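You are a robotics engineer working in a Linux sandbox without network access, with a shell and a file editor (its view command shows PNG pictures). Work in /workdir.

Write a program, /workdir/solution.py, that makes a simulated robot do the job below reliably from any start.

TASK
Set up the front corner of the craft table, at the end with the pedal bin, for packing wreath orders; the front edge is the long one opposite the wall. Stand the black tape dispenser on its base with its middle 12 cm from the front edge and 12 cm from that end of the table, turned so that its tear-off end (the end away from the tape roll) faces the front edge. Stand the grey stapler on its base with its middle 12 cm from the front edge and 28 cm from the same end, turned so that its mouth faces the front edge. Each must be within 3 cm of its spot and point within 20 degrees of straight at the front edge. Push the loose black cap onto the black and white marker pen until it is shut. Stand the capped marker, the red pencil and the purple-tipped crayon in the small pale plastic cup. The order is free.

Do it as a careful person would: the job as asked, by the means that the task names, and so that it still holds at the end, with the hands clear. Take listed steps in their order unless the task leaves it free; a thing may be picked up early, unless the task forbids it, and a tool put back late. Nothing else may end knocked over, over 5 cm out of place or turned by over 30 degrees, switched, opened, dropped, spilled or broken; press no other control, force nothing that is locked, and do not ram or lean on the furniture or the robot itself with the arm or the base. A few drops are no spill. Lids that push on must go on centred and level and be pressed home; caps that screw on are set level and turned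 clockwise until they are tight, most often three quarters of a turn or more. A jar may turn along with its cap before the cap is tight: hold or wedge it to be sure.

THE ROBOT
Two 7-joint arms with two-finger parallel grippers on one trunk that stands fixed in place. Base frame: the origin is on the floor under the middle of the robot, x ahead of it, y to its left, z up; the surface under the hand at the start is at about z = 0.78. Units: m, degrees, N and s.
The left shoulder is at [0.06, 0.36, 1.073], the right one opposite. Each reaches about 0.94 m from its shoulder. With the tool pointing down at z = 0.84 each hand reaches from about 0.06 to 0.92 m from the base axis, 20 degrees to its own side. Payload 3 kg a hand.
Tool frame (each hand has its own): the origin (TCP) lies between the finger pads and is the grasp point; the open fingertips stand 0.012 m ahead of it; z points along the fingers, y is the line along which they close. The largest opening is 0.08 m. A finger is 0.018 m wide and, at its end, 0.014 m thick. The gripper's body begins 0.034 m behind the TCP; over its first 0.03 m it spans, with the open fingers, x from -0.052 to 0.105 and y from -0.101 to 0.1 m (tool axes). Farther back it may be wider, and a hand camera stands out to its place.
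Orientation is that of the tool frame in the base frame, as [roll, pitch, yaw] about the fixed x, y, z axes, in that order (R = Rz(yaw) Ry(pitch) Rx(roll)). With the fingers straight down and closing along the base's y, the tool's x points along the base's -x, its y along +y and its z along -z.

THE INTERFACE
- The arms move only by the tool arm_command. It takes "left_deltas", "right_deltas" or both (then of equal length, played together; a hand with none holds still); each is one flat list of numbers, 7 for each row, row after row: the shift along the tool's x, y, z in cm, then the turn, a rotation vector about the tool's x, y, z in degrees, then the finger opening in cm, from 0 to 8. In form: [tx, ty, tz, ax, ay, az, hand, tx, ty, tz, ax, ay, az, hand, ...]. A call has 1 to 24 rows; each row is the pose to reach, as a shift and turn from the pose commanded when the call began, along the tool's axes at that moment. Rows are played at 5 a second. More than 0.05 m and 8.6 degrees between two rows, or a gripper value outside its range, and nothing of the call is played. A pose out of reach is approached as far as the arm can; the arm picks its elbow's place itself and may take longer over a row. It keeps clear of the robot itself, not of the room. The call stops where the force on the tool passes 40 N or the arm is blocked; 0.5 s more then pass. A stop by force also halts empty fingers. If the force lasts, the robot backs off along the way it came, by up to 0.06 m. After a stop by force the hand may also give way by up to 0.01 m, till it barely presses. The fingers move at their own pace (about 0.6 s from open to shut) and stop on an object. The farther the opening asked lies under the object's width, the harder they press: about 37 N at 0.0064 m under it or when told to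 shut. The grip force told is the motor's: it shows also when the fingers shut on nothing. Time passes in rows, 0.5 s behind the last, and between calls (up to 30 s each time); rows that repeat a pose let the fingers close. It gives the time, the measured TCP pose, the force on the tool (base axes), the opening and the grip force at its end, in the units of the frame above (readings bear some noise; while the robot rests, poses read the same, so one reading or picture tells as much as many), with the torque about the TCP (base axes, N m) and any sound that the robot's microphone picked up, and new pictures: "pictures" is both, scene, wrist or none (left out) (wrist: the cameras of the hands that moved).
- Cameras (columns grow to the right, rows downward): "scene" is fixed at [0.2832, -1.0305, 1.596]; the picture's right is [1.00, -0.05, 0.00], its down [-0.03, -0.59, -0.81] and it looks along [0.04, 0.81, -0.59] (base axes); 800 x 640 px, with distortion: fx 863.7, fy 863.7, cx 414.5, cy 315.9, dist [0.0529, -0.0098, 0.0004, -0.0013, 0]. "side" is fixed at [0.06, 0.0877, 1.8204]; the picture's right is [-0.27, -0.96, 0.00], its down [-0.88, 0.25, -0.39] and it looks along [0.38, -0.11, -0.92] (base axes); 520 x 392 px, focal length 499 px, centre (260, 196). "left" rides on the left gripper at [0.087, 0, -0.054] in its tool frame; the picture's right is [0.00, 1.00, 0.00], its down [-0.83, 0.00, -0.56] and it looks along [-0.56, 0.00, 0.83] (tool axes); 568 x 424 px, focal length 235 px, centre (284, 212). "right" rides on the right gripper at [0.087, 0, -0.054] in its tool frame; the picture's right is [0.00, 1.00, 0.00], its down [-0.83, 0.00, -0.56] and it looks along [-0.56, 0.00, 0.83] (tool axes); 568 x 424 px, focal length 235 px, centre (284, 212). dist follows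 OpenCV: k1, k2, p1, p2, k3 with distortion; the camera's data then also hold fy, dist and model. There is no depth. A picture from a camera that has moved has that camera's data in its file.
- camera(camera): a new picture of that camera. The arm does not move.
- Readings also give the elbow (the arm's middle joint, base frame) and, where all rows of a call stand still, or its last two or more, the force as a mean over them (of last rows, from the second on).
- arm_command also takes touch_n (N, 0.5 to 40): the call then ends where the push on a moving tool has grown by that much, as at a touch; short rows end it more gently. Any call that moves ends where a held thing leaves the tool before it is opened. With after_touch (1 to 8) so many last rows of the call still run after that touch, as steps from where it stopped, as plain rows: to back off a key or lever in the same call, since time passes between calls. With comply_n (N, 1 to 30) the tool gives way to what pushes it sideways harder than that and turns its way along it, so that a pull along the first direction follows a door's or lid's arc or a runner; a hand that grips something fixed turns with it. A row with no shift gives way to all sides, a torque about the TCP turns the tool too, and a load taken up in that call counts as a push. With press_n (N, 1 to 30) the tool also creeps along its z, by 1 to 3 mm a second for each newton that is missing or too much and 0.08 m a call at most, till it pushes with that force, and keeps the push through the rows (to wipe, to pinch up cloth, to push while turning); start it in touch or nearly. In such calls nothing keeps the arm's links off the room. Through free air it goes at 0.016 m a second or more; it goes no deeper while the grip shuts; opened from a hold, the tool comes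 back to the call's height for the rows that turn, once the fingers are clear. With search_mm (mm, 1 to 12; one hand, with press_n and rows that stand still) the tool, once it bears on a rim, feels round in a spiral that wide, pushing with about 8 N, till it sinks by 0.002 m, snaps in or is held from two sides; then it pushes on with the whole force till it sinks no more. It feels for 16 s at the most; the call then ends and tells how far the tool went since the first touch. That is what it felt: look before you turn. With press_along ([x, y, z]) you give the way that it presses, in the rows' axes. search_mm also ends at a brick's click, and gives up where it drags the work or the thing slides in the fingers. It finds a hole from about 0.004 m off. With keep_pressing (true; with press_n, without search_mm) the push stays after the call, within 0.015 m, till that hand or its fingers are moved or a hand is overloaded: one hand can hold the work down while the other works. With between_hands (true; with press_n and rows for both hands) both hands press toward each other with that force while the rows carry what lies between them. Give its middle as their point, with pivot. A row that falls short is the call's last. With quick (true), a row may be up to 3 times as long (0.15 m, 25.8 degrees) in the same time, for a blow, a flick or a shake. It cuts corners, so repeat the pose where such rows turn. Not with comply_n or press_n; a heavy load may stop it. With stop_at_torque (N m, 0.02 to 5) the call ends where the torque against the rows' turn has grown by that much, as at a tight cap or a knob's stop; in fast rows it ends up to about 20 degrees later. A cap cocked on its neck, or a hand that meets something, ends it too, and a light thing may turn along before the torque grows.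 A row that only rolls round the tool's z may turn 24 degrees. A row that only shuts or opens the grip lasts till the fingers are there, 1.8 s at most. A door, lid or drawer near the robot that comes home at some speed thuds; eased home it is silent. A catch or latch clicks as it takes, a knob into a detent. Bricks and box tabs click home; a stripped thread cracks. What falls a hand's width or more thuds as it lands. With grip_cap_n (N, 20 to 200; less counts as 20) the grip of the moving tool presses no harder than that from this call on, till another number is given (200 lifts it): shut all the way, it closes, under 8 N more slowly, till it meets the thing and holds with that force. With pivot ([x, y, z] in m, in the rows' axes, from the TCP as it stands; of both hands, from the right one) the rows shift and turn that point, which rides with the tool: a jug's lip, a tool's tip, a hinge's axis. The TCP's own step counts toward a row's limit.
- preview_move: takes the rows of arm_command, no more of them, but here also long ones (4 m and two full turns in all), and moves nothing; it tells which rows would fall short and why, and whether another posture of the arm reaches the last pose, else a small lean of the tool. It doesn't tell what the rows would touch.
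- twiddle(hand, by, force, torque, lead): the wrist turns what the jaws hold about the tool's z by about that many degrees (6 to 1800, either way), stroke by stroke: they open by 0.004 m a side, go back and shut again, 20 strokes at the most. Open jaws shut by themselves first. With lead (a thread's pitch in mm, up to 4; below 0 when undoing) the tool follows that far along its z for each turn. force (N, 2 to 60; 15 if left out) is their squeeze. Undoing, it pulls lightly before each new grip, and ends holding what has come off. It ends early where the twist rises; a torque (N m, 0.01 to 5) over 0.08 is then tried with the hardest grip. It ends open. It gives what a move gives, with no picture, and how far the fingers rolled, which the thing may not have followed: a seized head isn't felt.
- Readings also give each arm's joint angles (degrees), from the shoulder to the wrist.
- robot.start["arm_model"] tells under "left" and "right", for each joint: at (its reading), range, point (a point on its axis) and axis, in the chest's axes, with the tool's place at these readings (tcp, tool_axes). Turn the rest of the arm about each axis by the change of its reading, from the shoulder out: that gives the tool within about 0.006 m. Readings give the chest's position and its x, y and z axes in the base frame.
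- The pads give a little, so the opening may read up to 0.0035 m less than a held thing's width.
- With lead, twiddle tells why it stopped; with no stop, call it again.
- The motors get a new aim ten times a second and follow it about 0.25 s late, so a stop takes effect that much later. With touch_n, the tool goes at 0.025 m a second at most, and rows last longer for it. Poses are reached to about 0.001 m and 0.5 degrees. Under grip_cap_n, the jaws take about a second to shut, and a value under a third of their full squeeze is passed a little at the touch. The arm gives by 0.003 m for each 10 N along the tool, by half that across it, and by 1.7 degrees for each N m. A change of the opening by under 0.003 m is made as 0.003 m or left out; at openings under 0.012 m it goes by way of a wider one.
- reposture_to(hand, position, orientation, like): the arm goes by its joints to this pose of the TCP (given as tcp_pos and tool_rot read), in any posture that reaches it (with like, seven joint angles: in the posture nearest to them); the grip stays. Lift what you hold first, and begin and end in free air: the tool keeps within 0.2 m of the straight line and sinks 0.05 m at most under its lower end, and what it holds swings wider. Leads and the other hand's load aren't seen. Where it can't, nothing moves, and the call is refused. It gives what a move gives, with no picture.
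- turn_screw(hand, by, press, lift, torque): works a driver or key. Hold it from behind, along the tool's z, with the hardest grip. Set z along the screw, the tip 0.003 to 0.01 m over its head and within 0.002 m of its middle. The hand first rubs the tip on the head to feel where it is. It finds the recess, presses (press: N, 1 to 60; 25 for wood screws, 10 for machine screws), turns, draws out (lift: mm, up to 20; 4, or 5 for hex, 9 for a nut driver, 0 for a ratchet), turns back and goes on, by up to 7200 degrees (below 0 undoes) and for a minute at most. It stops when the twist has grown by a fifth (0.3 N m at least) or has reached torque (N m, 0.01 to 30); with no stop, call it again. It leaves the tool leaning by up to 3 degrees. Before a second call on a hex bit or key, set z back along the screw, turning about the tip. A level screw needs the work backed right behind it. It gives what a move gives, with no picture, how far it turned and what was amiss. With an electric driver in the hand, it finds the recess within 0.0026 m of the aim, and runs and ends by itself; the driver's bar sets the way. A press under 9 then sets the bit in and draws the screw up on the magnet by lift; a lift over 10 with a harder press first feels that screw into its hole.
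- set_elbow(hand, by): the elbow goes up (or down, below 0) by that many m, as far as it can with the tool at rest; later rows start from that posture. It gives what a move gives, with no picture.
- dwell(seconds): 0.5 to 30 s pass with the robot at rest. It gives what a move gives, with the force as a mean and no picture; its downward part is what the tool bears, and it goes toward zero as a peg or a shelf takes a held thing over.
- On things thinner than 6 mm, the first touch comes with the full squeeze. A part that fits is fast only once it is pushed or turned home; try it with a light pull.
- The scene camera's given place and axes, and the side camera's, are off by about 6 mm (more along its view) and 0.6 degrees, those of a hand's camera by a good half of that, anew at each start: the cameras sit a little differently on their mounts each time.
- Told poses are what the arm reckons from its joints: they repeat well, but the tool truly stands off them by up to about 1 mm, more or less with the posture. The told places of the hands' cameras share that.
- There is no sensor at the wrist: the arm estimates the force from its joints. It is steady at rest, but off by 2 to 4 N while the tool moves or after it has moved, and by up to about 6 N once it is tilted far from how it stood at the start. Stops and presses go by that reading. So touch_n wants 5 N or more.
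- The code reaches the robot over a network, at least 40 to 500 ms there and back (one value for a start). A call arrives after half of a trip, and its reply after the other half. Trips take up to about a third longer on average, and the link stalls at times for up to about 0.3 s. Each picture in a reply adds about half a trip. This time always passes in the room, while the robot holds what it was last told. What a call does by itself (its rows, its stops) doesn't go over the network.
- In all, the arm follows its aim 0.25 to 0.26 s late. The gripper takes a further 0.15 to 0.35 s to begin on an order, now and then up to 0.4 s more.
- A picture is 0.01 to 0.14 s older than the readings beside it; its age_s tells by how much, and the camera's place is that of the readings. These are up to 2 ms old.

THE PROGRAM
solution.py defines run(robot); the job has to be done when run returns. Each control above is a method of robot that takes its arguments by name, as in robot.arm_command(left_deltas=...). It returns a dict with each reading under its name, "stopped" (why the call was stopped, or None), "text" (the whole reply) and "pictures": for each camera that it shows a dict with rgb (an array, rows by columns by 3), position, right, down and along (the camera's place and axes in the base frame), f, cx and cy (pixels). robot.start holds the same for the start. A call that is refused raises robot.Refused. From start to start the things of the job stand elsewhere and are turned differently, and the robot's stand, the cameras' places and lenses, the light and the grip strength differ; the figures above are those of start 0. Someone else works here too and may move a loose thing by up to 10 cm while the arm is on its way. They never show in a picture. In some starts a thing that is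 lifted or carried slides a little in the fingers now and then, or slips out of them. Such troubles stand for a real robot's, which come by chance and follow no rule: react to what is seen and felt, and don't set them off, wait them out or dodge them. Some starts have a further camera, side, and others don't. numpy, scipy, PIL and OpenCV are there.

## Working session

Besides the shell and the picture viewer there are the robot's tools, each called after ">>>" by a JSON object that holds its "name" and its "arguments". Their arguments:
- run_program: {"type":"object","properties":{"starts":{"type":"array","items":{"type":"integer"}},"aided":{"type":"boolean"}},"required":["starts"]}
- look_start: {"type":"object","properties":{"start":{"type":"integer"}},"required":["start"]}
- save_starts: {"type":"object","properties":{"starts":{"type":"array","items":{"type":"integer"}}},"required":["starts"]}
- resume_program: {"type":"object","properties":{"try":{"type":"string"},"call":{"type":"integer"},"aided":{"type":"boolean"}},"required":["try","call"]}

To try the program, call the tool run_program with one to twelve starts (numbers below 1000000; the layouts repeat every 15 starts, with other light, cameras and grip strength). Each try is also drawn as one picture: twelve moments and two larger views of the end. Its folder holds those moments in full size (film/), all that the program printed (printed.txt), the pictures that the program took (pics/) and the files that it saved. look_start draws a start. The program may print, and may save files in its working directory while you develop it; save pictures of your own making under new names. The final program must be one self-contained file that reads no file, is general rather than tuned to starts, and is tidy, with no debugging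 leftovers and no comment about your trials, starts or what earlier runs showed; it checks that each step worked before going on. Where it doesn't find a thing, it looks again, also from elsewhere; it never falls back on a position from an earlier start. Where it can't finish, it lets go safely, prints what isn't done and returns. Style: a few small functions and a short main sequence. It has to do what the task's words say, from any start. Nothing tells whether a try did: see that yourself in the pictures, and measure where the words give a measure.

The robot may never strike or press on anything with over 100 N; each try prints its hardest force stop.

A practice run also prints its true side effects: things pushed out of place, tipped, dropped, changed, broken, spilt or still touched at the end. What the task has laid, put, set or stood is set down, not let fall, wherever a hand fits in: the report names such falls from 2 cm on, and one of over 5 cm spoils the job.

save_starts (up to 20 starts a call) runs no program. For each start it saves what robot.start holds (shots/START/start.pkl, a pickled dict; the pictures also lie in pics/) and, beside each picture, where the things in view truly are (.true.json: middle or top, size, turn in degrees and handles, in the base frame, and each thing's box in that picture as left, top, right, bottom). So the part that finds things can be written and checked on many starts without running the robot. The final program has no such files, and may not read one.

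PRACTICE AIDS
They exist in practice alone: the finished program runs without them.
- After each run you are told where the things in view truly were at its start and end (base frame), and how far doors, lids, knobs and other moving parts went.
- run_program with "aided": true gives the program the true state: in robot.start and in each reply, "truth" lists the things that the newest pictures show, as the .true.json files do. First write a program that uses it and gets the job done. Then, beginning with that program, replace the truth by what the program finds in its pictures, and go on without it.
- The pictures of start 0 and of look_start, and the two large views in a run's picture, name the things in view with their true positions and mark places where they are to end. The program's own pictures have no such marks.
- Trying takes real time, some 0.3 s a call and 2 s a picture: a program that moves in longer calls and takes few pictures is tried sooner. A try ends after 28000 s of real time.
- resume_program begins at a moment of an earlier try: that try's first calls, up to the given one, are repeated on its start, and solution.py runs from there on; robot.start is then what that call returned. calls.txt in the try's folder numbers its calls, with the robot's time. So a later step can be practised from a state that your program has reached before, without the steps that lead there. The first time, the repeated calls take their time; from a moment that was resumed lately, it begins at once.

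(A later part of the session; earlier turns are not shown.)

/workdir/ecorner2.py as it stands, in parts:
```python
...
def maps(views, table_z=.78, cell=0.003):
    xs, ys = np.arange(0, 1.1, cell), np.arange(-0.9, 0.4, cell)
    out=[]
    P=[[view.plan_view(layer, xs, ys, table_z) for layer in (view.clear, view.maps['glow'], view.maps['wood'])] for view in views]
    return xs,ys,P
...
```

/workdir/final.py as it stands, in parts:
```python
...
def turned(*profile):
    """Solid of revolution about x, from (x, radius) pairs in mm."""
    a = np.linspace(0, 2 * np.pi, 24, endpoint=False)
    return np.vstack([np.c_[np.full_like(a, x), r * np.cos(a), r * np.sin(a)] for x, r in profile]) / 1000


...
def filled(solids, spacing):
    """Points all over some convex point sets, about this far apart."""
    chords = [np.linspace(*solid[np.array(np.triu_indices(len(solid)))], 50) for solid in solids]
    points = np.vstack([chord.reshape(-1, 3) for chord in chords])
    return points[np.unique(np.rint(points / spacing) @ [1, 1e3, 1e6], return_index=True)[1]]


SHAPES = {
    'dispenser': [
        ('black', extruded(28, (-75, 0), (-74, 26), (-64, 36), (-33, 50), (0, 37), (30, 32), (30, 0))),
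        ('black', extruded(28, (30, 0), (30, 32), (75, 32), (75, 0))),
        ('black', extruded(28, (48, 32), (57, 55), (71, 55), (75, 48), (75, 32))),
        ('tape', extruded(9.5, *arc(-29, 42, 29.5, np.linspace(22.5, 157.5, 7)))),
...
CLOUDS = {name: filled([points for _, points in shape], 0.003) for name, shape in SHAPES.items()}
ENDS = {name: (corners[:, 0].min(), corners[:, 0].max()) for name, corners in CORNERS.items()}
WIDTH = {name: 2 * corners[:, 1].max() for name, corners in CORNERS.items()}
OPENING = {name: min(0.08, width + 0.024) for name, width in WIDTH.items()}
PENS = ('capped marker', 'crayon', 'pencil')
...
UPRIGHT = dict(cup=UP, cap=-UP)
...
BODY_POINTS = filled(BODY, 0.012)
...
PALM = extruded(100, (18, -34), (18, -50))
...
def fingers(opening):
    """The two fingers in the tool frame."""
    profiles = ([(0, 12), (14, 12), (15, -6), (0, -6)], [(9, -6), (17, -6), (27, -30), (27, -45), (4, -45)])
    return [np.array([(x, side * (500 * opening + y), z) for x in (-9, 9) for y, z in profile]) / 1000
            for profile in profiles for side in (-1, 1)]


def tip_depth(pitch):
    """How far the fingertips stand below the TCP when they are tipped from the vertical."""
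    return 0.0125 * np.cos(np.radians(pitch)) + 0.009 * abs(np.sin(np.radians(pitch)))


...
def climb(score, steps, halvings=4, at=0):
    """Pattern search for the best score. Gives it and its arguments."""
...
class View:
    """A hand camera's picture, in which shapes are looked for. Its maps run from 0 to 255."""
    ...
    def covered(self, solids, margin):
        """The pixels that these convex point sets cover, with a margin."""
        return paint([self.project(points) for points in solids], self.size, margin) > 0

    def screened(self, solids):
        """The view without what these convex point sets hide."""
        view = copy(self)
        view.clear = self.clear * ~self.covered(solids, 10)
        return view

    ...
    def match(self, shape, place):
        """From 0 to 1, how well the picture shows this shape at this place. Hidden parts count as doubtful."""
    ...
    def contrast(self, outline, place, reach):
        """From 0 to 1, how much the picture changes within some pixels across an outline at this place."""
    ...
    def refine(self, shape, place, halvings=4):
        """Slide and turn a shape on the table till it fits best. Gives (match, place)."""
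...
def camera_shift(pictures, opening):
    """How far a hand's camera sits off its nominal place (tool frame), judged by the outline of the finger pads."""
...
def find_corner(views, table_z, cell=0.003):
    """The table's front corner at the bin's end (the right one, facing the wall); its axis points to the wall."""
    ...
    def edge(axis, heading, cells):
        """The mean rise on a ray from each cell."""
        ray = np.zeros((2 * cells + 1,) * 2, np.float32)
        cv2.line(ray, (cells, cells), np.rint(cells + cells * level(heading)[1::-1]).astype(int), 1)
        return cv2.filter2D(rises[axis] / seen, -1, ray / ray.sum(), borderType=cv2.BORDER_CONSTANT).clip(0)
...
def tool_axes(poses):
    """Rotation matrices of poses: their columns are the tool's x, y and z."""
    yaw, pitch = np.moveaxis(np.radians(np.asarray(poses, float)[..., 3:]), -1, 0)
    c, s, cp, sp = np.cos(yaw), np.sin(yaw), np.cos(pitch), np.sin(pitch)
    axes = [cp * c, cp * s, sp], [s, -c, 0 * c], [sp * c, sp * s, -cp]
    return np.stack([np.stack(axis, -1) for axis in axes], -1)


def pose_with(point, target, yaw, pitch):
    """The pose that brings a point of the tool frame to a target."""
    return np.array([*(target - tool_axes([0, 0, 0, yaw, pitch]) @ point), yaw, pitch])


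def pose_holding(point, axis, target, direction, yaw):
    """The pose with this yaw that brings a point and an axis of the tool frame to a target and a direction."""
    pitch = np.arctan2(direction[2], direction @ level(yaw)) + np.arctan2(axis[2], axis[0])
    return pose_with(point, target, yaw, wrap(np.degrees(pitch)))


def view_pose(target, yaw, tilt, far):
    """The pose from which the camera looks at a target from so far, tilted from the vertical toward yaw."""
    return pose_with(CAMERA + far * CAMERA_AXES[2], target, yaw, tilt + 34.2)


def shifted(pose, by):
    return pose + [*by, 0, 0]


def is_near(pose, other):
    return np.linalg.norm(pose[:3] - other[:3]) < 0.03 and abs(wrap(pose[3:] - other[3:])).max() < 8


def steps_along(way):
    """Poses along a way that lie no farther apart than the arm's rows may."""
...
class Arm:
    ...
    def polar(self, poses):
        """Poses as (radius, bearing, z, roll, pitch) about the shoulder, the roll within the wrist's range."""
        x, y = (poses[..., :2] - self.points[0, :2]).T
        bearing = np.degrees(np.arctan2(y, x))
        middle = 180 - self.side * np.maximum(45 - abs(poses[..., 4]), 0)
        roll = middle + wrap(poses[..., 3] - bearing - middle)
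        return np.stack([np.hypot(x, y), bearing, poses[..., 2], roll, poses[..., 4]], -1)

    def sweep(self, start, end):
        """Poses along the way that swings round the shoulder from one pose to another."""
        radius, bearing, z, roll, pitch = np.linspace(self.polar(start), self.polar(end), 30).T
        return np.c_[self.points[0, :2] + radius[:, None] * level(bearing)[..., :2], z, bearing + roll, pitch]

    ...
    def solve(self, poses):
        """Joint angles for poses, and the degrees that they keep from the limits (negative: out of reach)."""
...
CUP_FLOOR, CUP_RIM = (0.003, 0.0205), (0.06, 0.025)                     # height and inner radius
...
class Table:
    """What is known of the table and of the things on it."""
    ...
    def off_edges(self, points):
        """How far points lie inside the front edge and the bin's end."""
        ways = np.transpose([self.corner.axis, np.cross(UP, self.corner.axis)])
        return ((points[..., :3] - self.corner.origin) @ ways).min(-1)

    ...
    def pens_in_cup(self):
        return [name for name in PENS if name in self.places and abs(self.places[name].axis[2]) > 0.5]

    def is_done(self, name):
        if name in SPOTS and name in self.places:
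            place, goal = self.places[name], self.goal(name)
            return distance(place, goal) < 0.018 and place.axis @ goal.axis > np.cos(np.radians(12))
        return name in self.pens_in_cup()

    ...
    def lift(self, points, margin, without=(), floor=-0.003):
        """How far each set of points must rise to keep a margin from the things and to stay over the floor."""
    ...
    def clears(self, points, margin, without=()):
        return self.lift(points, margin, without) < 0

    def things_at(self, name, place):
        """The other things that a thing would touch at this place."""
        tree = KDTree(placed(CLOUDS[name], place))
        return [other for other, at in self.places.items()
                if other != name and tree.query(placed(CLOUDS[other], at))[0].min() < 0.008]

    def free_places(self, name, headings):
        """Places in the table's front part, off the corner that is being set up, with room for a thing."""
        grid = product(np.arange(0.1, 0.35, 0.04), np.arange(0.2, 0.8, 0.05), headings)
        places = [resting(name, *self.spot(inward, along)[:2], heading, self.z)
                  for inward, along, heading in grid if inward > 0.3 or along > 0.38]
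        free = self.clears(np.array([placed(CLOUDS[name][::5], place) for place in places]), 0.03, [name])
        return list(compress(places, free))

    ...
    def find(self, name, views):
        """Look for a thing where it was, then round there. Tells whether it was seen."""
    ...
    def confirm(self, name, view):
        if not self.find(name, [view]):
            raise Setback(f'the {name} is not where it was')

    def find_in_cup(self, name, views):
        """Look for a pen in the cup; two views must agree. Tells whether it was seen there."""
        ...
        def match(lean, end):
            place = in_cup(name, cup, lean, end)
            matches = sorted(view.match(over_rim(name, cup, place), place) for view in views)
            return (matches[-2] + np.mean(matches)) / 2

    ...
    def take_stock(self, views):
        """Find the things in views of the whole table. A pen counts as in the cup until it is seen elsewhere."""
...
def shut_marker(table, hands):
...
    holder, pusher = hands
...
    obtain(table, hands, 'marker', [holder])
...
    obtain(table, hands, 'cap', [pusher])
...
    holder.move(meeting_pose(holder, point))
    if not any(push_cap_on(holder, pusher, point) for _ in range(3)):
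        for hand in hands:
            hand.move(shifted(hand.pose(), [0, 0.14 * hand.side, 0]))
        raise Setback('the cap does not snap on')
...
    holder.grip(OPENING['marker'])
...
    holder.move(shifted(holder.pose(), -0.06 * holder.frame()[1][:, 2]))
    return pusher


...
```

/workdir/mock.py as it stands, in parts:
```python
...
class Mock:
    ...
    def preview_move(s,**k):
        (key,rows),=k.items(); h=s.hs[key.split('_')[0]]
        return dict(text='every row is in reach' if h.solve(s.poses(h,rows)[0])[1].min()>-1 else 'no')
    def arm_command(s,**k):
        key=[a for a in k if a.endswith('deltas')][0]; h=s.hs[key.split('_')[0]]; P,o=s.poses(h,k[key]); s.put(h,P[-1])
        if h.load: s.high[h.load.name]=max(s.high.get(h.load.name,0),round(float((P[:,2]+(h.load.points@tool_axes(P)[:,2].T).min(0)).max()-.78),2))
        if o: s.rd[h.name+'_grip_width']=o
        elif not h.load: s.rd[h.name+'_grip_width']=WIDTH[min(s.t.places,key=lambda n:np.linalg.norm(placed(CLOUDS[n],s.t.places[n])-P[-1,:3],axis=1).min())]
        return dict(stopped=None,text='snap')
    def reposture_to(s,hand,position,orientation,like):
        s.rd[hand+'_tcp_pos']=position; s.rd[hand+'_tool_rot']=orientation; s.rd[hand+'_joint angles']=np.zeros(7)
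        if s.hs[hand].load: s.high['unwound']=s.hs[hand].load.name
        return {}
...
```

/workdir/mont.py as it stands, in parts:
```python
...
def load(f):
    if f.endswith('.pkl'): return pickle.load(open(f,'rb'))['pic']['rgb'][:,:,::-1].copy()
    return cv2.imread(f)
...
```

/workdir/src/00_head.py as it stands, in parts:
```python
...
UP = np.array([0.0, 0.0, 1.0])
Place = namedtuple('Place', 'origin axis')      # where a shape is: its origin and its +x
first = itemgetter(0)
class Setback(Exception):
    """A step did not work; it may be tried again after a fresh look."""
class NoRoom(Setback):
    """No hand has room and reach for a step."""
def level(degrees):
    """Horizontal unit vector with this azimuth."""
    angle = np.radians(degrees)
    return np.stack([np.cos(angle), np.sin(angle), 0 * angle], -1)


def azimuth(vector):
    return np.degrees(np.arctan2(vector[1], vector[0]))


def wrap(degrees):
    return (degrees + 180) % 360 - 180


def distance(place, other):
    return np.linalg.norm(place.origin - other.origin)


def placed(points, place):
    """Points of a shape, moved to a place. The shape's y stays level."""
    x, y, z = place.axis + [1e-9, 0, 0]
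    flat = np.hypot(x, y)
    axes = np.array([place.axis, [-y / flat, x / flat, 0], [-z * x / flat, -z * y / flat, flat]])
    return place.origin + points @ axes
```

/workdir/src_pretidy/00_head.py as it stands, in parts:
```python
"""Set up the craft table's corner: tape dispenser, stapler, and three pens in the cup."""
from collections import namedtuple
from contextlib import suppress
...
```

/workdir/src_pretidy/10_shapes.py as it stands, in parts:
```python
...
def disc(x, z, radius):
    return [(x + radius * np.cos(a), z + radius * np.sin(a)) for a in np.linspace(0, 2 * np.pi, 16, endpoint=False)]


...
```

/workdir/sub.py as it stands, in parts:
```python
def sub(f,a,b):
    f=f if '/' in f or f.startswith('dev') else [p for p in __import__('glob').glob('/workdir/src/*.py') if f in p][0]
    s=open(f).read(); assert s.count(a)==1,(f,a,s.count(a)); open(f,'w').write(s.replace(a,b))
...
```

```bash
cd /workdir; cat > src/50_hand.py <<'E'


# ---------------------------------------------------------------- the hands

ROWS = 24                                           # in one call of the arm, at most
CARRY, HOVER = 0.03, 0.08                           # the least height of what is carried; how far a hand draws up
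Load = namedtuple('Load', 'name place points')      # a held thing, in the tool frame


class Hand(Arm):
    """An arm with its gripper and camera."""

    def __init__(self, robot, name, readings, table):
        super().__init__(robot.start, name)
        self.robot, self.name, self.readings, self.table = robot, name, readings, table
        self.opening, self.load, self.other = 0.08, None, None
        self.camera_shift, self.heard_snap = np.zeros(3), False

    def read(self, key):
        return np.array(self.readings[f'{self.name}_{key}'])

    def frame(self):
        """The TCP, and the tool's axes as columns."""
        return self.read('tcp_pos'), Rotation.from_euler('xyz', self.read('tool_rot'), degrees=True).as_matrix()

    def pose(self):
        tcp, axes = self.frame()
        return np.array([*tcp, azimuth(axes[:, 1]) + 90, np.degrees(np.arctan2(axes[2, 0], -axes[2, 2]))])

    def picture(self):
        return self.robot.camera(camera=self.name)['pictures'][self.name]

    def view(self, picture, frame):
        """The view of a picture, without the hand and its load."""
        tcp, axes = frame
        screens = [PALM, *fingers(self.read('grip_width'))] + ([self.load.points] if self.load else [])
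        return View(picture, axes @ self.camera_shift).screened([tcp + points @ axes.T for points in screens])

    def look(self):
        return self.view(self.picture(), self.frame())

    def grip(self, opening):
        """Open or shut the fingers. Gives the width at which they stop."""
        self.opening = opening
        if opening:
            self.load = None
        self.readings.update(self.robot.arm_command(**{self.name + '_deltas': [0] * 6 + [100 * opening]}))
        return self.read('grip_width')

    def take(self, name, place):
        """Note that the fingers hold a thing that was at this place; they have drawn it between them."""
        tcp, axes = self.frame()
        origin, axis = (place.origin - tcp) @ axes * [1, 0, 1], place.axis @ axes * [1, 0, 1]
        held = Place(origin, axis / np.linalg.norm(axis))
        points = placed(CLOUDS[name][::3], Place(axes @ held.origin, axes @ held.axis)) @ axes
        self.load = Load(name, held, points)
        self.table.places.pop(name, None)

    def load_place(self):
        tcp, axes = self.frame()
        return Place(tcp + axes @ self.load.place.origin, axes @ self.load.place.axis)

    def check_load(self):
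        """See how the held thing sits in the fingers by now."""
        (name, held, _), (tcp, axes) = self.load, self.frame()
        view = View(self.picture(), axes @ self.camera_shift).screened([tcp + PALM @ axes.T])
        shape = [('any' if colour == 'gloss' else colour, points) for colour, points in SHAPES[name]]
        outline = view.outline(shape, self.load_place())
        spread = np.array([0.005, 0.001, 0.002, 0.06 if name == 'cap' else 0.12])       # likely shifts and turn

        def slid(by):
            turn = Rotation.from_rotvec([0, by[3], 0])
            return Place(tcp + axes @ (turn.apply(held.origin) + by[:3]), axes @ turn.apply(held.axis))

        def score(by, reach):
            seen = 0.4 * view.match(shape, slid(by)) + 0.6 * view.contrast(outline, slid(by), reach)
            return seen - 0.003 * np.sum((by / spread) ** 2)

        def fit(guess, reach):
            return climb(lambda by: score(by, reach), spread * reach / 8, 2, guess)
        guesses = [spread * [shift, 0, 0, turn] for shift, turn in product((-1, 0, 1), repeat=2)]
        _, by = max((fit(fit(guess, 4)[1], 1.5) for guess in guesses), key=first)
        self.take(name, slid(by))

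    def rows(self, poses):
        """The argument for the arm that leads through these poses."""
        tcp, axes = self.frame()
        turns = Rotation.from_matrix(axes.T @ tool_axes(poses)).as_rotvec(degrees=True)
        for before, turn in zip(turns, turns[1:]):
            if np.linalg.norm(turn - before) > 180:         # go on past a half turn
                turn *= 1 - 360 / np.linalg.norm(turn)
        rows = np.c_[100 * (poses[:, :3] - tcp) @ axes, turns, np.full(len(poses), 100 * self.opening)]
        return {self.name + '_deltas': rows.ravel().tolist()}

    def play(self, poses, **options):
        """Lead the arm through poses and check that neither hand lost its load. Tells whether it was stopped."""
        for row in range(0, len(poses), ROWS):
            self.readings.update(self.robot.arm_command(**self.rows(poses[row:row + ROWS]), **options))
            self.heard_snap |= 'snap' in self.readings['text']
            self.check_hold('left the tool' in str(self.readings['stopped']))
            self.other.check_hold(False)
            if self.readings['stopped']:
                return True
        return False

    def check_hold(self, felt_loss):
        if self.load and (felt_loss or self.read('grip_width') < 0.55 * WIDTH[self.load.name]):
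            name = self.load.name
            self.grip(OPENING[name])
            raise Setback(f'the {name} slipped out of the fingers')

    def follow(self, steps):
        if self.play(np.vstack([steps, steps[-1:]])):       # the arm lags, so the last pose is given twice
            raise Setback(f'the {self.name} hand was stopped on its way')

    def move(self, *poses):
        """Straight from pose to pose."""
        self.follow(np.vstack([steps_along(ends) for ends in zip([self.pose(), *poses], poses)]))

    def feel(self, pose, force=6):
        """Slowly toward a pose, until a touch has stopped the hand twice at one place. Gives the distance left."""
        least = np.inf
        for _ in range(4):
            way = pose - self.pose()
            way[3] = wrap(way[3])
            steps = np.linspace(pose - way, pose, 2 + int(np.linalg.norm(way[:3]) / 0.0014))[1:]
            touched = self.play(steps, touch_n=force)
            left = np.linalg.norm(pose[:3] - self.pose()[:3])
            if not touched or abs(left - least) < 0.001:
                break
            least = min(least, left)
        return left

    def points_at(self, poses, opening, with_load=False):
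        """Points all over the hand at each pose."""
        points = [BODY_POINTS, filled(fingers(opening), 0.006)]
        if with_load and self.load:
            points.append(self.load.points)
        axes = np.float32(tool_axes(poses).transpose(0, 2, 1))
        return np.float32(poses[:, None, :3]) + np.float32(np.vstack(points)) @ axes

    def rate(self, plans, opening, without):
        """How good each row of poses is, by the room round the hand and in its joints; -inf if it won't do."""
        poses, back = np.unique(np.reshape(plans, (-1, 5)).round(3), axis=0, return_inverse=True)
        points = self.points_at(poses, opening)
        room = np.sum([self.table.clears(points, margin, without) for margin in (0.002, 0.007, 0.016)], 0)
        grid = [50, 50, 50, 1, 1]       # poses within 2 cm share one solution
        coarse, near = np.unique(np.round(poses * grid) / grid, axis=0, return_inverse=True)
        ease = self.solve(coarse)[1][near.ravel()]
        room, ease = (values[back.ravel()].reshape(len(plans), -1).min(1) for values in (room, ease))
        return np.where((room > 0) & (ease > 2), room + np.minimum(ease, 30) / 10, -np.inf)

    def ways_to(self, goal):
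        """Ways to a pose, raised where things are in the way. With a load there are detours to choose from."""
        start = self.pose()
        ways = [self.sweep(start, goal)]
        if self.load:
            count, turns = len(ways[0]), ways[0][:, 3:]
            line = np.linspace(start, goal, count)[:, :3]
            aside = np.outer(np.sin(np.linspace(0, np.pi, count)), np.cross(UP, level(azimuth(goal - start))))
            ways += [np.c_[line + bulge * aside, turns] for bulge in (0, 0.06, -0.06, 0.12, -0.12)]
        for way in ways:
            points = self.points_at(way, max(self.opening, self.read('grip_width')), True)
            way[:, 2] += maximum_filter1d(self.table.lift(points, 0.018, floor=CARRY - 0.002), 9).clip(0)
        return ways

    def cost(self, way):
        """A way should be low and short, and take no load over the table's edge."""
        length = np.linalg.norm(np.diff(way[:, :2], axis=0), axis=1).sum()
        overhang = (0.1 - self.table.off_edges(way)).clip(0).mean() if self.load else 0
        return way[:, 2].mean() + 0.1 * length + 3 * overhang

    def can_follow(self, steps):
        picks = np.unique(np.linspace(0, len(steps) - 1, ROWS).astype(int))
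        return 'every row is in reach' in self.robot.preview_move(**self.rows(steps[picks]))['text']

    def travel(self, goal, *then):
        """Go to a pose by a clear way, if the arm can follow it and go on through more poses. Tells if it went."""
        ways, onward = self.ways_to(goal), [steps_along(ends) for ends in zip([goal, *then], then)]
        for way in sorted(ways, key=self.cost)[:3] + [shifted(ways[0], more * UP) for more in (0.06, 0.14)]:
            steps = np.vstack([steps_along(part) for part in ([self.pose(), way[0]], way, [way[-1], goal])])
            if self.can_follow(np.vstack([steps, *onward])):
                self.follow(steps)
                return True
        return False

    def unwind(self, goal):
        """Rise well clear of the table and take the easiest posture for a pose over the goal. Tells if it could."""
        start, goal = (shifted(pose, max(0, self.table.z + 0.3 - pose[2]) * UP) for pose in (self.pose(), goal))
        self.move(start)
        (x, y, z, yaw, pitch), joints = goal.tolist(), self.solve(goal[None])[0][0].tolist()
        with suppress(self.robot.Refused):
            self.readings.update(self.robot.reposture_to(
                hand=self.name, position=[x, y, z], orientation=[180, -pitch, wrap(yaw)], like=joints))
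        return is_near(self.pose(), goal)

    def is_far_from(self, goal):
        """Whether the way to a pose is long, or begins with the elbow askew."""
        change = abs(self.polar(goal) - self.polar(self.pose()))
        return (change > [0.25, 45, 1, 60, 60]).any() or abs(self.read('joint angles')[2]) > 45

    def park(self):
        """Go high up to this hand's own side."""
        home = np.array([0.4, 0.52 * self.side, self.table.z + 0.37, 180, 0])
        if not (is_near(self.pose(), home) or self.unwind(home) or self.travel(home)):
            raise Setback(f'the {self.name} hand finds no way aside')


# A way to do a step: a hand, the poses that it goes through, further ones that it will need, and what it aims at.
Option = namedtuple('Option', 'cost hand poses later aim', defaults=[(), None])


def ranked(options, opening, without=()):
    """The options that have room and are in reach, the best first."""
    rated = []
    for hand in sorted({option.hand for option in options}, key=lambda hand: hand.side):
        own = [option for option in options if option.hand is hand]
        change = abs(hand.polar(np.array([option.poses[0] for option in own])) - hand.polar(hand.pose()))
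        scores = hand.rate([[*option.poses, *option.later] for option in own], opening, without)
        rated += zip(scores - change @ [1, 0.01, 1, 0.002, 0.002] - [option.cost for option in own], own)
    return [option for score, option in sorted(rated, key=first, reverse=True) if score > -np.inf]


def approach(options, opening, without=()):
    """Take a hand to the first pose of the best option that its arm can follow. Gives that option."""
    best = ranked(options, opening, without)[:8]
    for number, option in enumerate(best * 2):      # the second time round from a fresh posture
        hand, goal = option.hand, option.poses[0]
        if not hand.other.load:
            hand.other.park()
        if not hand.load:
            hand.opening = opening
        if number == len(best) or (not hand.load and hand.is_far_from(goal)):
            hand.unwind(goal)
        if hand.travel(*option.poses):
            return option
    raise NoRoom('no hand has room and reach for it')


def home_in(table, name, options, opening, without=()):
    """Approach a thing, look again from there, and start over if that calls for another approach."""
    for _ in range(4):
        hand = approach(options(), opening, without).hand
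        table.confirm(name, hand.look())
        near = [option for option in options() if option.hand is hand and is_near(option.poses[0], hand.pose())]
        best = ranked(near, opening, without)
        if best:
            return best[0]
    raise Setback(f'the {name} does not stay in its place')
E
cat > src/60_steps.py <<'E'


# ---------------------------------------------------------------- looking round

def look_at(hands, target, yaws, tilt, far):
    """A view of a target from one of some sides. Gives the view and the side."""
    options = [Option(0, hand, [view_pose(target, yaw, tilt, far)]) for hand, yaw in product(hands, yaws)]
    option = approach(options, 0.08)
    return option.hand.look(), option.poses[0][3]


def look_from_side(table, hands, name):
    """Find a thing again from the side, where it shows best which end is its front."""
    if name not in table.places:
        raise Setback(f'the {name} is not to be seen')
    origin, axis = table.places[name]
    view, _ = look_at(hands, origin + 0.03 * UP, azimuth(axis) + np.array([70, 90, 110, 250, 270, 290]), -50, 0.25)
    table.confirm(name, view)
    origin, axis = table.places[name]
    _, table.places[name] = max((view.refine(SHAPES[name], Place(origin, way * axis)) for way in (1, -1)), key=first)


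def look_into_cup(table, hands, pens):
    """Find these pens in the cup, from as many sides as it takes and as can be reached."""
    views, yaws = [], list(range(0, 360, 30))
    with suppress(NoRoom):
        while yaws and pens:
            view, side = look_at(hands, table.places['cup'].origin + 0.08 * UP, yaws, -34, 0.26)
            yaws = [yaw for yaw in yaws if abs(wrap(yaw - side)) > 70]
            if table.find('cup', [view]):
                views.append(view)
            if len(views) > 1:
                pens = [name for name in pens if not table.find_in_cup(name, views)]


def overview(table, hands, round_number):
    """Views of the table's front part from three places for each hand; each round takes other places."""
    views, wander = [], 0.04 * level(130 * round_number) if round_number else 0
    for hand in hands:
        shots = []
        for x, y in ((0.425, 0.28), (0.565, 0.24), (0.705, 0.2)):
            target = np.array([x, y * hand.side, table.z]) + wander
            approach([Option(0, hand, [view_pose(target, 180, -14, 0.39)])], 0.08)
            shots.append((hand.picture(), hand.frame()))
        if not hand.camera_shift.any():
            hand.camera_shift = camera_shift([picture for picture, _ in shots], hand.read('grip_width'))
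        views += [hand.view(*shot) for shot in shots]
    return views


def feel_table(table, hands):
    """The table's height, by light touches with the fingertips' edges on two bare spots before the mat."""
    spots = [place.origin for place in table.free_places('cup', [0]) if table.off_edges(place.origin) < 0.24]
    heights, poses = [], [np.array([*spot + 0.05 * UP, 180, 15]) for spot in spots]
    with suppress(NoRoom):
        while len(heights) < 2:
            options = [Option(0, hand, [pose, shifted(pose, -0.035 * UP)]) for hand, pose in product(hands, poses)]
            _, hand, (hover, _), *_ = approach(options, 0.03)
            hand.feel(shifted(hover, -0.08 * UP))
            heights.append(hand.pose()[2] - tip_depth(hand.pose()[4]))
            hand.move(hover)
            poses = [pose for pose in poses if np.linalg.norm(pose - hover) > 0.07]
    return min(heights, default=table.z)


def survey(table, hands, round_number):
    """Find all the things; the first time also the table's corner and height."""
    views = overview(table, hands, round_number)
    if table.corner is None:
        table.corner = find_corner(views, table.z)
        table.take_stock(views)
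        table.z = feel_table(table, hands)
        table.corner = find_corner(views, table.z)
    table.take_stock(views)
    pens = [name for name in PENS if name in table.pens_in_cup() or name not in table.places]
    if not table.marker_shut:
        pens.remove('capped marker')
    if pens and 'cup' in table.places:
        look_into_cup(table, hands, pens)
        table.take_stock(views)


# ---------------------------------------------------------------- taking and setting down

# How things are gripped: the TCP's least height over the table, the pitches, and the holds as
# (station along the thing, turn of the tool against it), the preferred ones first.
Grip = namedtuple('Grip', 'height pitches holds')
GRIPS = {
    'dispenser': Grip(0.047, (0, -15, 15), [(-0.012, 0), (-0.012, 180)]),
    'stapler': Grip(0.046, (0, -15, 15), [(-0.005, 0), (-0.005, 180)]),
    'marker': Grip(0.014, (0, 10, 20), [(-0.01, 0), (-0.025, 0), (-0.04, 0)]),
    'cap': Grip(0.038, (0,), [(0, turn) for turn in range(0, 360, 30)]),
    'fallen cap': Grip(0.014, (-20,), [(-0.012, 180)]),
    'capped marker': Grip(0.014, (-10, 0), [(0.045, 0), (0.022, 0), (-0.035, 180)]),
    'crayon': Grip(0, (-10,), [(-0.034, 180), (0.03, 0)]),
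    'pencil': Grip(0, (-10, 0), [(-0.052, 180), (0.052, 0), (-0.025, 180), (0.025, 0)]),
}


def any_grip(name):
    """The grips that will do just to move a thing."""
    height, _, holds = GRIPS[name]
    stations = {0} | {station for station, _ in holds}
    return Grip(height, (0, 10, -10, 20), list(product(stations, (0, 180))) + holds)


def grasp_options(table, hands, name, grip, goal=None):
    """Ways to take a thing; with a goal, only those that can also set it down there."""
    def poses(place, station, turn, pitch):
        heading = 0 if name in UPRIGHT else azimuth(place.axis)
        x, y, _ = place.origin + station * level(heading)
        pose = np.array([x, y, table.z + max(grip.height, tip_depth(pitch) + 0.0008), heading + turn, pitch])
        return [shifted(pose, HOVER * UP), pose]
    options = []
    for hand, (rank, hold), (order, pitch) in product(hands, enumerate(grip.holds), enumerate(grip.pitches)):
        cost = 0.5 * order + (0 if name in UPRIGHT else 0.3 * rank)
        later = poses(goal, *hold, pitch) if goal else ()
        options.append(Option(cost, hand, poses(table.places[name], *hold, pitch), later))
    return options


def fetch(table, hands, name, grip, goal=None):
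    """Take a thing with the hand that suits best. Gives that hand."""
    option = home_in(table, name, lambda: grasp_options(table, hands, name, grip, goal), OPENING[name], [name])
    hand, (hover, pose) = option.hand, option.poses
    hand.move(hover, shifted(pose, 0.04 * UP))
    if hand.feel(pose, 8) > 0.004 or abs(hand.grip(0) + 0.001 - WIDTH[name]) > 0.2 * WIDTH[name]:
        hand.grip(OPENING[name])
        hand.move(hover)
        raise Setback(f'the fingers missed the {name}')
    hand.take(name, table.places[name])
    return hand


def landing_options(table, hand, goals):
    """Ways to bring the held thing onto the table at some (cost, place): from just over it, down, and up again."""
    (name, held, points), options = hand.load, []
    for (cost, goal), turn in product(goals, range(0, 360, 30 if name in UPRIGHT else 180)):
        *_, yaw, pitch = pose_holding(*held, *goal, turn + (0 if name in UPRIGHT else azimuth(goal.axis)))
        pose, askew = pose_with(held.origin, goal.origin, yaw, pitch.clip(-60, 60)), max(0, abs(pitch) - 60)
        pose[2] = table.z - (points @ tool_axes(pose)[2]).min()
        if askew < 40:
            poses = [shifted(pose, height * UP) for height in (CARRY, 0, HOVER)]
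            options.append(Option(cost + askew / 10, hand, poses, aim=goal))
    return options


def set_down(table, hand, goals):
    """Set the held thing down on the table at the best of some (cost, place)."""
    name = hand.load.name
    _, _, (_, pose, hover), _, goal = approach(landing_options(table, hand, goals), OPENING[name])
    if hand.feel(shifted(pose, -0.008 * UP)) > CARRY:
        hand.move(hover)
        raise Setback(f'something is in the way of the {name}')
    hand.grip(OPENING[name])
    table.places[name] = goal
    hand.move(hover)
    table.find(name, [hand.look()])


def put_aside(table, hand):
    """Set the held thing down where both hands reach it, by preference pointing left."""
    middle = np.array([0.5, 0.15 * hand.side if hand.other.load else 0])
    places = table.free_places(hand.load.name, (90, 270, 0, 180))
    costs = [15 * np.linalg.norm(place.origin[:2] - middle) - place.axis[1] for place in places]
    set_down(table, hand, list(zip(costs, places)))


def move_away(table, hands, names):
    """Put aside the first of these things that a hand can take."""
    for name in names:
        if name in GRIPS and name not in table.pens_in_cup():
            with suppress(NoRoom):
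                return put_aside(table, fetch(table, hands, name, any_grip(name)))
    raise NoRoom('what is in the way cannot be moved')


def obtain(table, hands, name, takers, goal=None):
    """Take a thing for its job with one of the takers; if need be, first move it or what is in the way."""
    if name not in table.places:
        raise Setback(f'the {name} is not to be seen')
    with suppress(NoRoom):
        return fetch(table, takers, name, GRIPS[name], goal)
    if any(hand.load for hand in hands):
        raise NoRoom(f'no free hand can take the {name}')
    options = grasp_options(table, hands, name, any_grip(name))
    culprits = [other for other in (name, *table.places) if ranked(options, OPENING[name], [name, other])]
    move_away(table, hands, culprits)
    return fetch(table, takers, name, GRIPS[name], goal)


# ---------------------------------------------------------------- capping the marker

CAP_READY, CAP_NEAR, CAP_HOME = 0.04, 0.008, -0.031     # from the marker's nib to the cap's mouth
CAP_MIDDLE = 0.0525                                     # from the shut marker's middle to the cap's


def stand_cap_up(table, hands):
    """Stand a fallen cap on its mouth, which shows as a pitch-black disc."""
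    origin, axis = table.places['fallen cap']
    view, _ = look_at(hands, origin, azimuth(axis) + np.array([-15, 0, 15, 165, 180, 195]), -45, 0.2)
    table.confirm('fallen cap', view)
    origin, axis = table.places['fallen cap']
    near = axis * np.sign(axis @ (view.origin - origin))
    near_end = view.covered([placed(turned((22.5, 5)), Place(origin, near))], 0)
    table.places['fallen cap'] = Place(origin, near if view.maps['void'][near_end].mean() > 100 else -near)
    hand = obtain(table, hands, 'fallen cap', hands)
    hand.load = hand.load._replace(name='cap')
    put_aside(table, hand)


def ready_cap(table, hands, pusher):
    """See to it that the cap stands where the pusher can take it."""
    if 'fallen cap' in table.places:
        stand_cap_up(table, hands)
    options = grasp_options(table, [pusher], 'cap', GRIPS['cap']) if 'cap' in table.places else []
    if not ranked(options, OPENING['cap'], ['cap']):
        put_aside(table, obtain(table, hands, 'cap', hands))


def meeting_pose(hand, point, gap=0):
    """The pose that holds the marker's nib at a point, slanting up to the right, or the cap a gap before it."""
    name, held, _ = hand.load
    way, front = (level(270) + UP) / np.sqrt(2), held.origin + ENDS[name][1] * held.axis
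    return pose_holding(front, held.axis, point + gap * way, hand.side * way, 270)


def await_cap(table, holder):
    """Bring the marker beside a low point at which it can meet the cap. Gives that point."""
    options = []
    for inward, y, height in product((0.15, 0.2, 0.25), (0, 0.06, -0.06), (0.14, 0.17, 0.2, 0.28)):
        point = np.array([table.spot(inward, 0)[0], y, table.z + height])
        pose = meeting_pose(holder, point)
        options.append(Option(10 * pose[2], holder, [shifted(pose, [0, 0.14, 0]), pose], aim=point))
    return approach(options, OPENING['marker']).aim


def push_cap_on(holder, pusher, point):
    """One push from where both hands stand ready. Tells whether the cap snapped on."""
    for hand, gap in ((pusher, CAP_READY), (holder, 0)):
        hand.check_load()
        hand.move(meeting_pose(hand, point, gap))
    ready, near, home = (meeting_pose(pusher, point, gap) for gap in (CAP_READY, CAP_NEAR, CAP_HOME))
    pusher.move(near)
    pusher.heard_snap = False
    pusher.feel(home)
    if not pusher.heard_snap:
        way = pusher.load.place.axis.tolist()
        pusher.play(np.array([pusher.pose()] * 10), press_n=26, search_mm=5, press_along=way)
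    if not pusher.heard_snap:
        pusher.move(near, ready)
    return pusher.heard_snap


def shut_marker(table, hands):
    """The left hand holds the marker and the right one pushes the cap on; it then carries both by the cap."""
    holder, pusher = hands
    ready_cap(table, hands, pusher)
    obtain(table, hands, 'marker', [holder])
    point = await_cap(table, holder)
    obtain(table, hands, 'cap', [pusher])
    approach([Option(0, pusher, [meeting_pose(pusher, point, gap) for gap in (CAP_READY, CAP_HOME)])], OPENING['cap'])
    holder.move(meeting_pose(holder, point))
    if not any(push_cap_on(holder, pusher, point) for _ in range(3)):
        for hand in hands:
            hand.move(shifted(hand.pose(), [0, 0.14 * hand.side, 0]))
        raise Setback('the cap does not snap on')
    table.marker_shut, cap = True, pusher.load_place()
    holder.grip(OPENING['marker'])
    pusher.take('capped marker', Place(cap.origin + CAP_MIDDLE * cap.axis, -cap.axis))
    holder.move(shifted(holder.pose(), -0.06 * holder.frame()[1][:, 2]))


# ---------------------------------------------------------------- filling the cup

def widest_gap(table, radius, slant, yaw):
    """Where on the cup's floor a pen that comes down along a slant has most room, and how much.

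    The pen may be a little off toward or away from yaw. Other pens give way to it, but the rim does not.
    """
    cup, heights = table.places['cup'].origin, np.linspace(CUP_FLOOR[0], 0.13, 23)[:, None]
    rings = [size * level(turn) for size in (0.008, 0.014, 0.017) for turn in range(0, 360, 15)]
    spots, errors = cup + np.array([[0, 0, 0], *rings]), np.reshape([0, -0.006, 0.006], (3, 1, 1, 1)) * level(yaw)
    lines = spots[:, None] + 0.03 * UP + (heights - 0.03) * slant + errors
    off, at_rim = np.linalg.norm((lines - cup)[..., :2], axis=-1), abs(heights - CUP_RIM[0]).argmin()
    gaps = [CUP_FLOOR[1] + 0.003 - off[..., 0], CUP_RIM[1] - off[..., at_rim]]
    for name in table.pens_in_cup():
        origin, axis = table.places[name]
        nearest = origin + np.clip((lines - origin) @ axis, *ENDS[name])[..., None] * axis
        gaps.append(np.linalg.norm(lines - nearest, axis=-1).min(-1) - WIDTH[name] / 2)
    room = np.min(gaps, 0) - radius
    room = np.where(gaps[1][0] > radius + 0.003, (room[0] + room.min(0)) / 2, -1)
    return lines[0, room.argmax(), 0], room.max()


def cup_options(table, hand, name, held):
    """Ways to stand a held pen in the cup: from a look beside the cup, over it, and down into it."""
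    top, foot = sorted((held.origin + end * held.axis for end in ENDS[name]), key=np.linalg.norm)
    options = []
    for yaw, lean in product(range(0, 360, 15), (-15, -8, 0, 8, 15)):
        slant = UP + np.tan(np.radians(lean)) * level(yaw)
        spot, room = widest_gap(table, WIDTH[name] / 2, slant, yaw)
        pose = pose_holding(foot, top - foot, spot, slant, yaw)
        if room > -0.003 and abs(pose[4]) < 95:
            inward = (table.places['cup'].origin - spot - 0.06 * slant) * [0.5, 0.5, 0]
            over, (_, aside, back) = shifted(pose, 0.085 * slant + inward), -tool_axes(pose).T
            beside = shifted(over * [1, 1, 1, 1, 0.7], 0.1 * back * [1, 1, 0])
            cost = -400 * min(room, 0.006)
            if name == 'capped marker':     # leaning to the right, it leaves most room for the other pens
                cost += 6 * slant[1]
            options += [Option(cost, hand, [shifted(beside, way * aside), over, pose]) for way in (0.08, -0.08)]
    return options


def lower_into_cup(table, hand):
    """Stand the held pen on the cup's floor and let it go."""
    name = hand.load.name

    def options():
        if abs(hand.load.place.axis[2]) > 0.7:      # a pen that lies behind the fingers is seen too slantwise
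            hand.check_load()
        return cup_options(table, hand, name, hand.load.place)
    beside, over, pose = home_in(table, 'cup', options, WIDTH[name] + 0.008).poses
    hand.move(beside, over, (3 * over + pose) / 4)
    short, cup = hand.feel(pose + (pose - over) / 8), table.places['cup']
    table.find('cup', [hand.look()])
    if short > 0.022 or distance(table.places['cup'], cup) > 0.02:
        hand.move(over, beside)
        raise Setback(f'the {name} does not reach the bottom of the cup')
    table.places[name] = hand.load_place()
    hand.grip(WIDTH[name] + 0.01)
    hand.move(over)         # upward, as the pen may tip behind a pad


def fetch_pen(table, hands, name):
    """Take a pen with a hand that can stand it in the cup. Gives that hand."""
    station, turn = GRIPS[name].holds[0]
    held = Place(np.array([-abs(station), 0, 0.009]), level(turn))
    takers = [hand for hand in hands if ranked(cup_options(table, hand, name, held), WIDTH[name] + 0.008)]
    return obtain(table, hands, name, takers)
E
python3 - <<'E'
from sub import *
sub('steps','''    holder.move(shifted(holder.pose(), -0.06 * holder.frame()[1][:, 2]))
''','''    holder.move(shifted(holder.pose(), -0.06 * holder.frame()[1][:, 2]))
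    return pusher
''')
sub('steps','''    """The left hand holds the marker and the right one pushes the cap on; it then carries both by the cap."""''','''    """The left hand holds the marker, the right one pushes the cap on. Gives that hand, which keeps both."""''')
E
cat > src/90_main.py <<'E'


# ---------------------------------------------------------------- the jobs

def stand_on_spot(table, hands, name):
    """Stand the dispenser or the stapler on its spot, and look whether it stands there."""
    goal = table.goal(name)
    for other in table.things_at(name, goal):
        move_away(table, hands, [other])
    look_from_side(table, hands, name)
    hand = obtain(table, hands, name, hands, goal)
    set_down(table, hand, [(0, goal)])
    look_from_side(table, hands, name)
    if not table.is_done(name):
        raise Setback(f'the {name} is off its spot')


def stand_in_cup(table, hands, name):
    """Stand a pen in the cup, the marker with its cap on, and look whether it stands there."""
    if 'cup' not in table.places:
        raise Setback('the cup is not to be seen')
    needs_cap = name == 'capped marker' and not table.marker_shut
    hand = shut_marker(table, hands) if needs_cap else fetch_pen(table, hands, name)
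    lower_into_cup(table, hand)
    look_into_cup(table, hands, table.pens_in_cup())
    if name not in table.seen_in_cup:
        raise Setback(f'the {name} is not to be seen in the cup')


JOBS = {'capped marker': stand_in_cup, 'dispenser': stand_on_spot, 'stapler': stand_on_spot,
        'crayon': stand_in_cup, 'pencil': stand_in_cup}
ROUNDS, TRIES = 16, 6       # surveys in all, and tries at one job


def open_jobs(table, failures):
    """What is left to do. A job that keeps failing waits for the others; the tall pencil goes in last."""
    names = [name for name in JOBS if not table.is_done(name) and failures[name] < TRIES]
    return sorted(names, key=lambda name: (name == 'pencil', failures[name] // 2))


def let_go(table, hands):
    """Set down whatever is still held, and take the hands out of the way."""
    for hand in hands[::-1]:
        if hand.load:
            put_aside(table, hand)
    for hand in hands:
        hand.park()


def let_go_here(table, hand):
    """The last resort: lower what is held straight down and open the fingers."""
    hand.feel(shifted(hand.pose(), (table.z - hand.pose()[2]) * UP))
    hand.grip(OPENING[hand.load.name])
    hand.move(shifted(hand.pose(), 0.15 * UP))


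def work(table, hands, troubles):
    """Survey and do the open jobs, round after round, until a survey finds nothing left to do."""
    failures = Counter()
    for round_number in range(ROUNDS):
        name = None
        try:
            if round_number:
                let_go(table, hands)
            survey(table, hands, round_number)
            names = open_jobs(table, failures)
            if not names:
                return
            for name in names:
                JOBS[name](table, hands, name)
        except troubles as trouble:
            print(f'Setback: {trouble}')
            failures[name] += 1


def finish(table, hands, troubles):
    """Leave the hands empty and clear."""
    with suppress(*troubles):
        let_go(table, hands)
    for hand in hands:
        if hand.load:
            with suppress(*troubles):
                let_go_here(table, hand)


def report(table):
    for name in JOBS:
        if not table.is_done(name):
            print(f'Not done: the {name} is not in its place.')
        elif name in PENS and name not in table.seen_in_cup:
            print(f'Not confirmed: the {name} was stood in the cup but is not to be seen there.')
        else:
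            print(f'Done: the {name} is in its place.')


def run(robot):
    table, readings, troubles = Table(), dict(robot.start), (Setback, robot.Refused)
    hands = left, right = [Hand(robot, name, readings, table) for name in ('left', 'right')]
    left.other, right.other = right, left
    work(table, hands, troubles)
    finish(table, hands, troubles)
    report(table)
E
sed -i 's/^from collections import namedtuple/from collections import Counter, namedtuple/' src/00_head.py
./build.sh final; awk 'length>120{print FILENAME": "FNR": "length}' src/*.py; python3 -m pyflakes final.py 2>&1 | head; python3 -V; cat plan.py | head -30
```

```text
1439 final.py
python3.13: No module named pyflakes
Python 3.13.15
from ev import *
import types,copy
TB=pickle.load(open('tables.pkl','rb'))
def setup(s):
    st=pickle.load(open(f'shots/{s}/start.pkl','rb'))
    t=Table(); t.corner=Place(*TB[s]['corner']); t.places={n:Place(*p) for n,p in TB[s]['places'].items()}; t.clutter=TB[s]['clutter']
    rb=types.SimpleNamespace(start=st); rd=dict(st)
    hs=[Hand(rb,n,rd,t) for n in('left','right')]; hs[0].other,hs[1].other=hs[1],hs[0]
    return t,hs
def best(t,hs,n,**w):
    r=ranked(grasp_options(t,hs,n,**w),GRIPS[n].opening,[n])
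    return ' '.join(h.name[0]+(':%.1f'%max(sc for sc,o in r if o.hand is h) if any(o.hand is h for _,o in r) else ':---') for h in hs)
if __name__=='__main__':
  for s in range(15):
    t,hs=setup(s)
    print(s,' | '.join(f"{n[:4]} "+best(t,hs,n,**(dict(goal=t.goal(n)) if n in SPOTS else {})) for n in('dispenser','stapler','marker','cap','crayon','pencil')))
    for n in SPOTS: t.places[n]=t.goal(n)
    print('     after:',' | '.join(f"{n[:4]} "+best(t,hs,n) for n in('marker','cap','crayon','pencil')))
```

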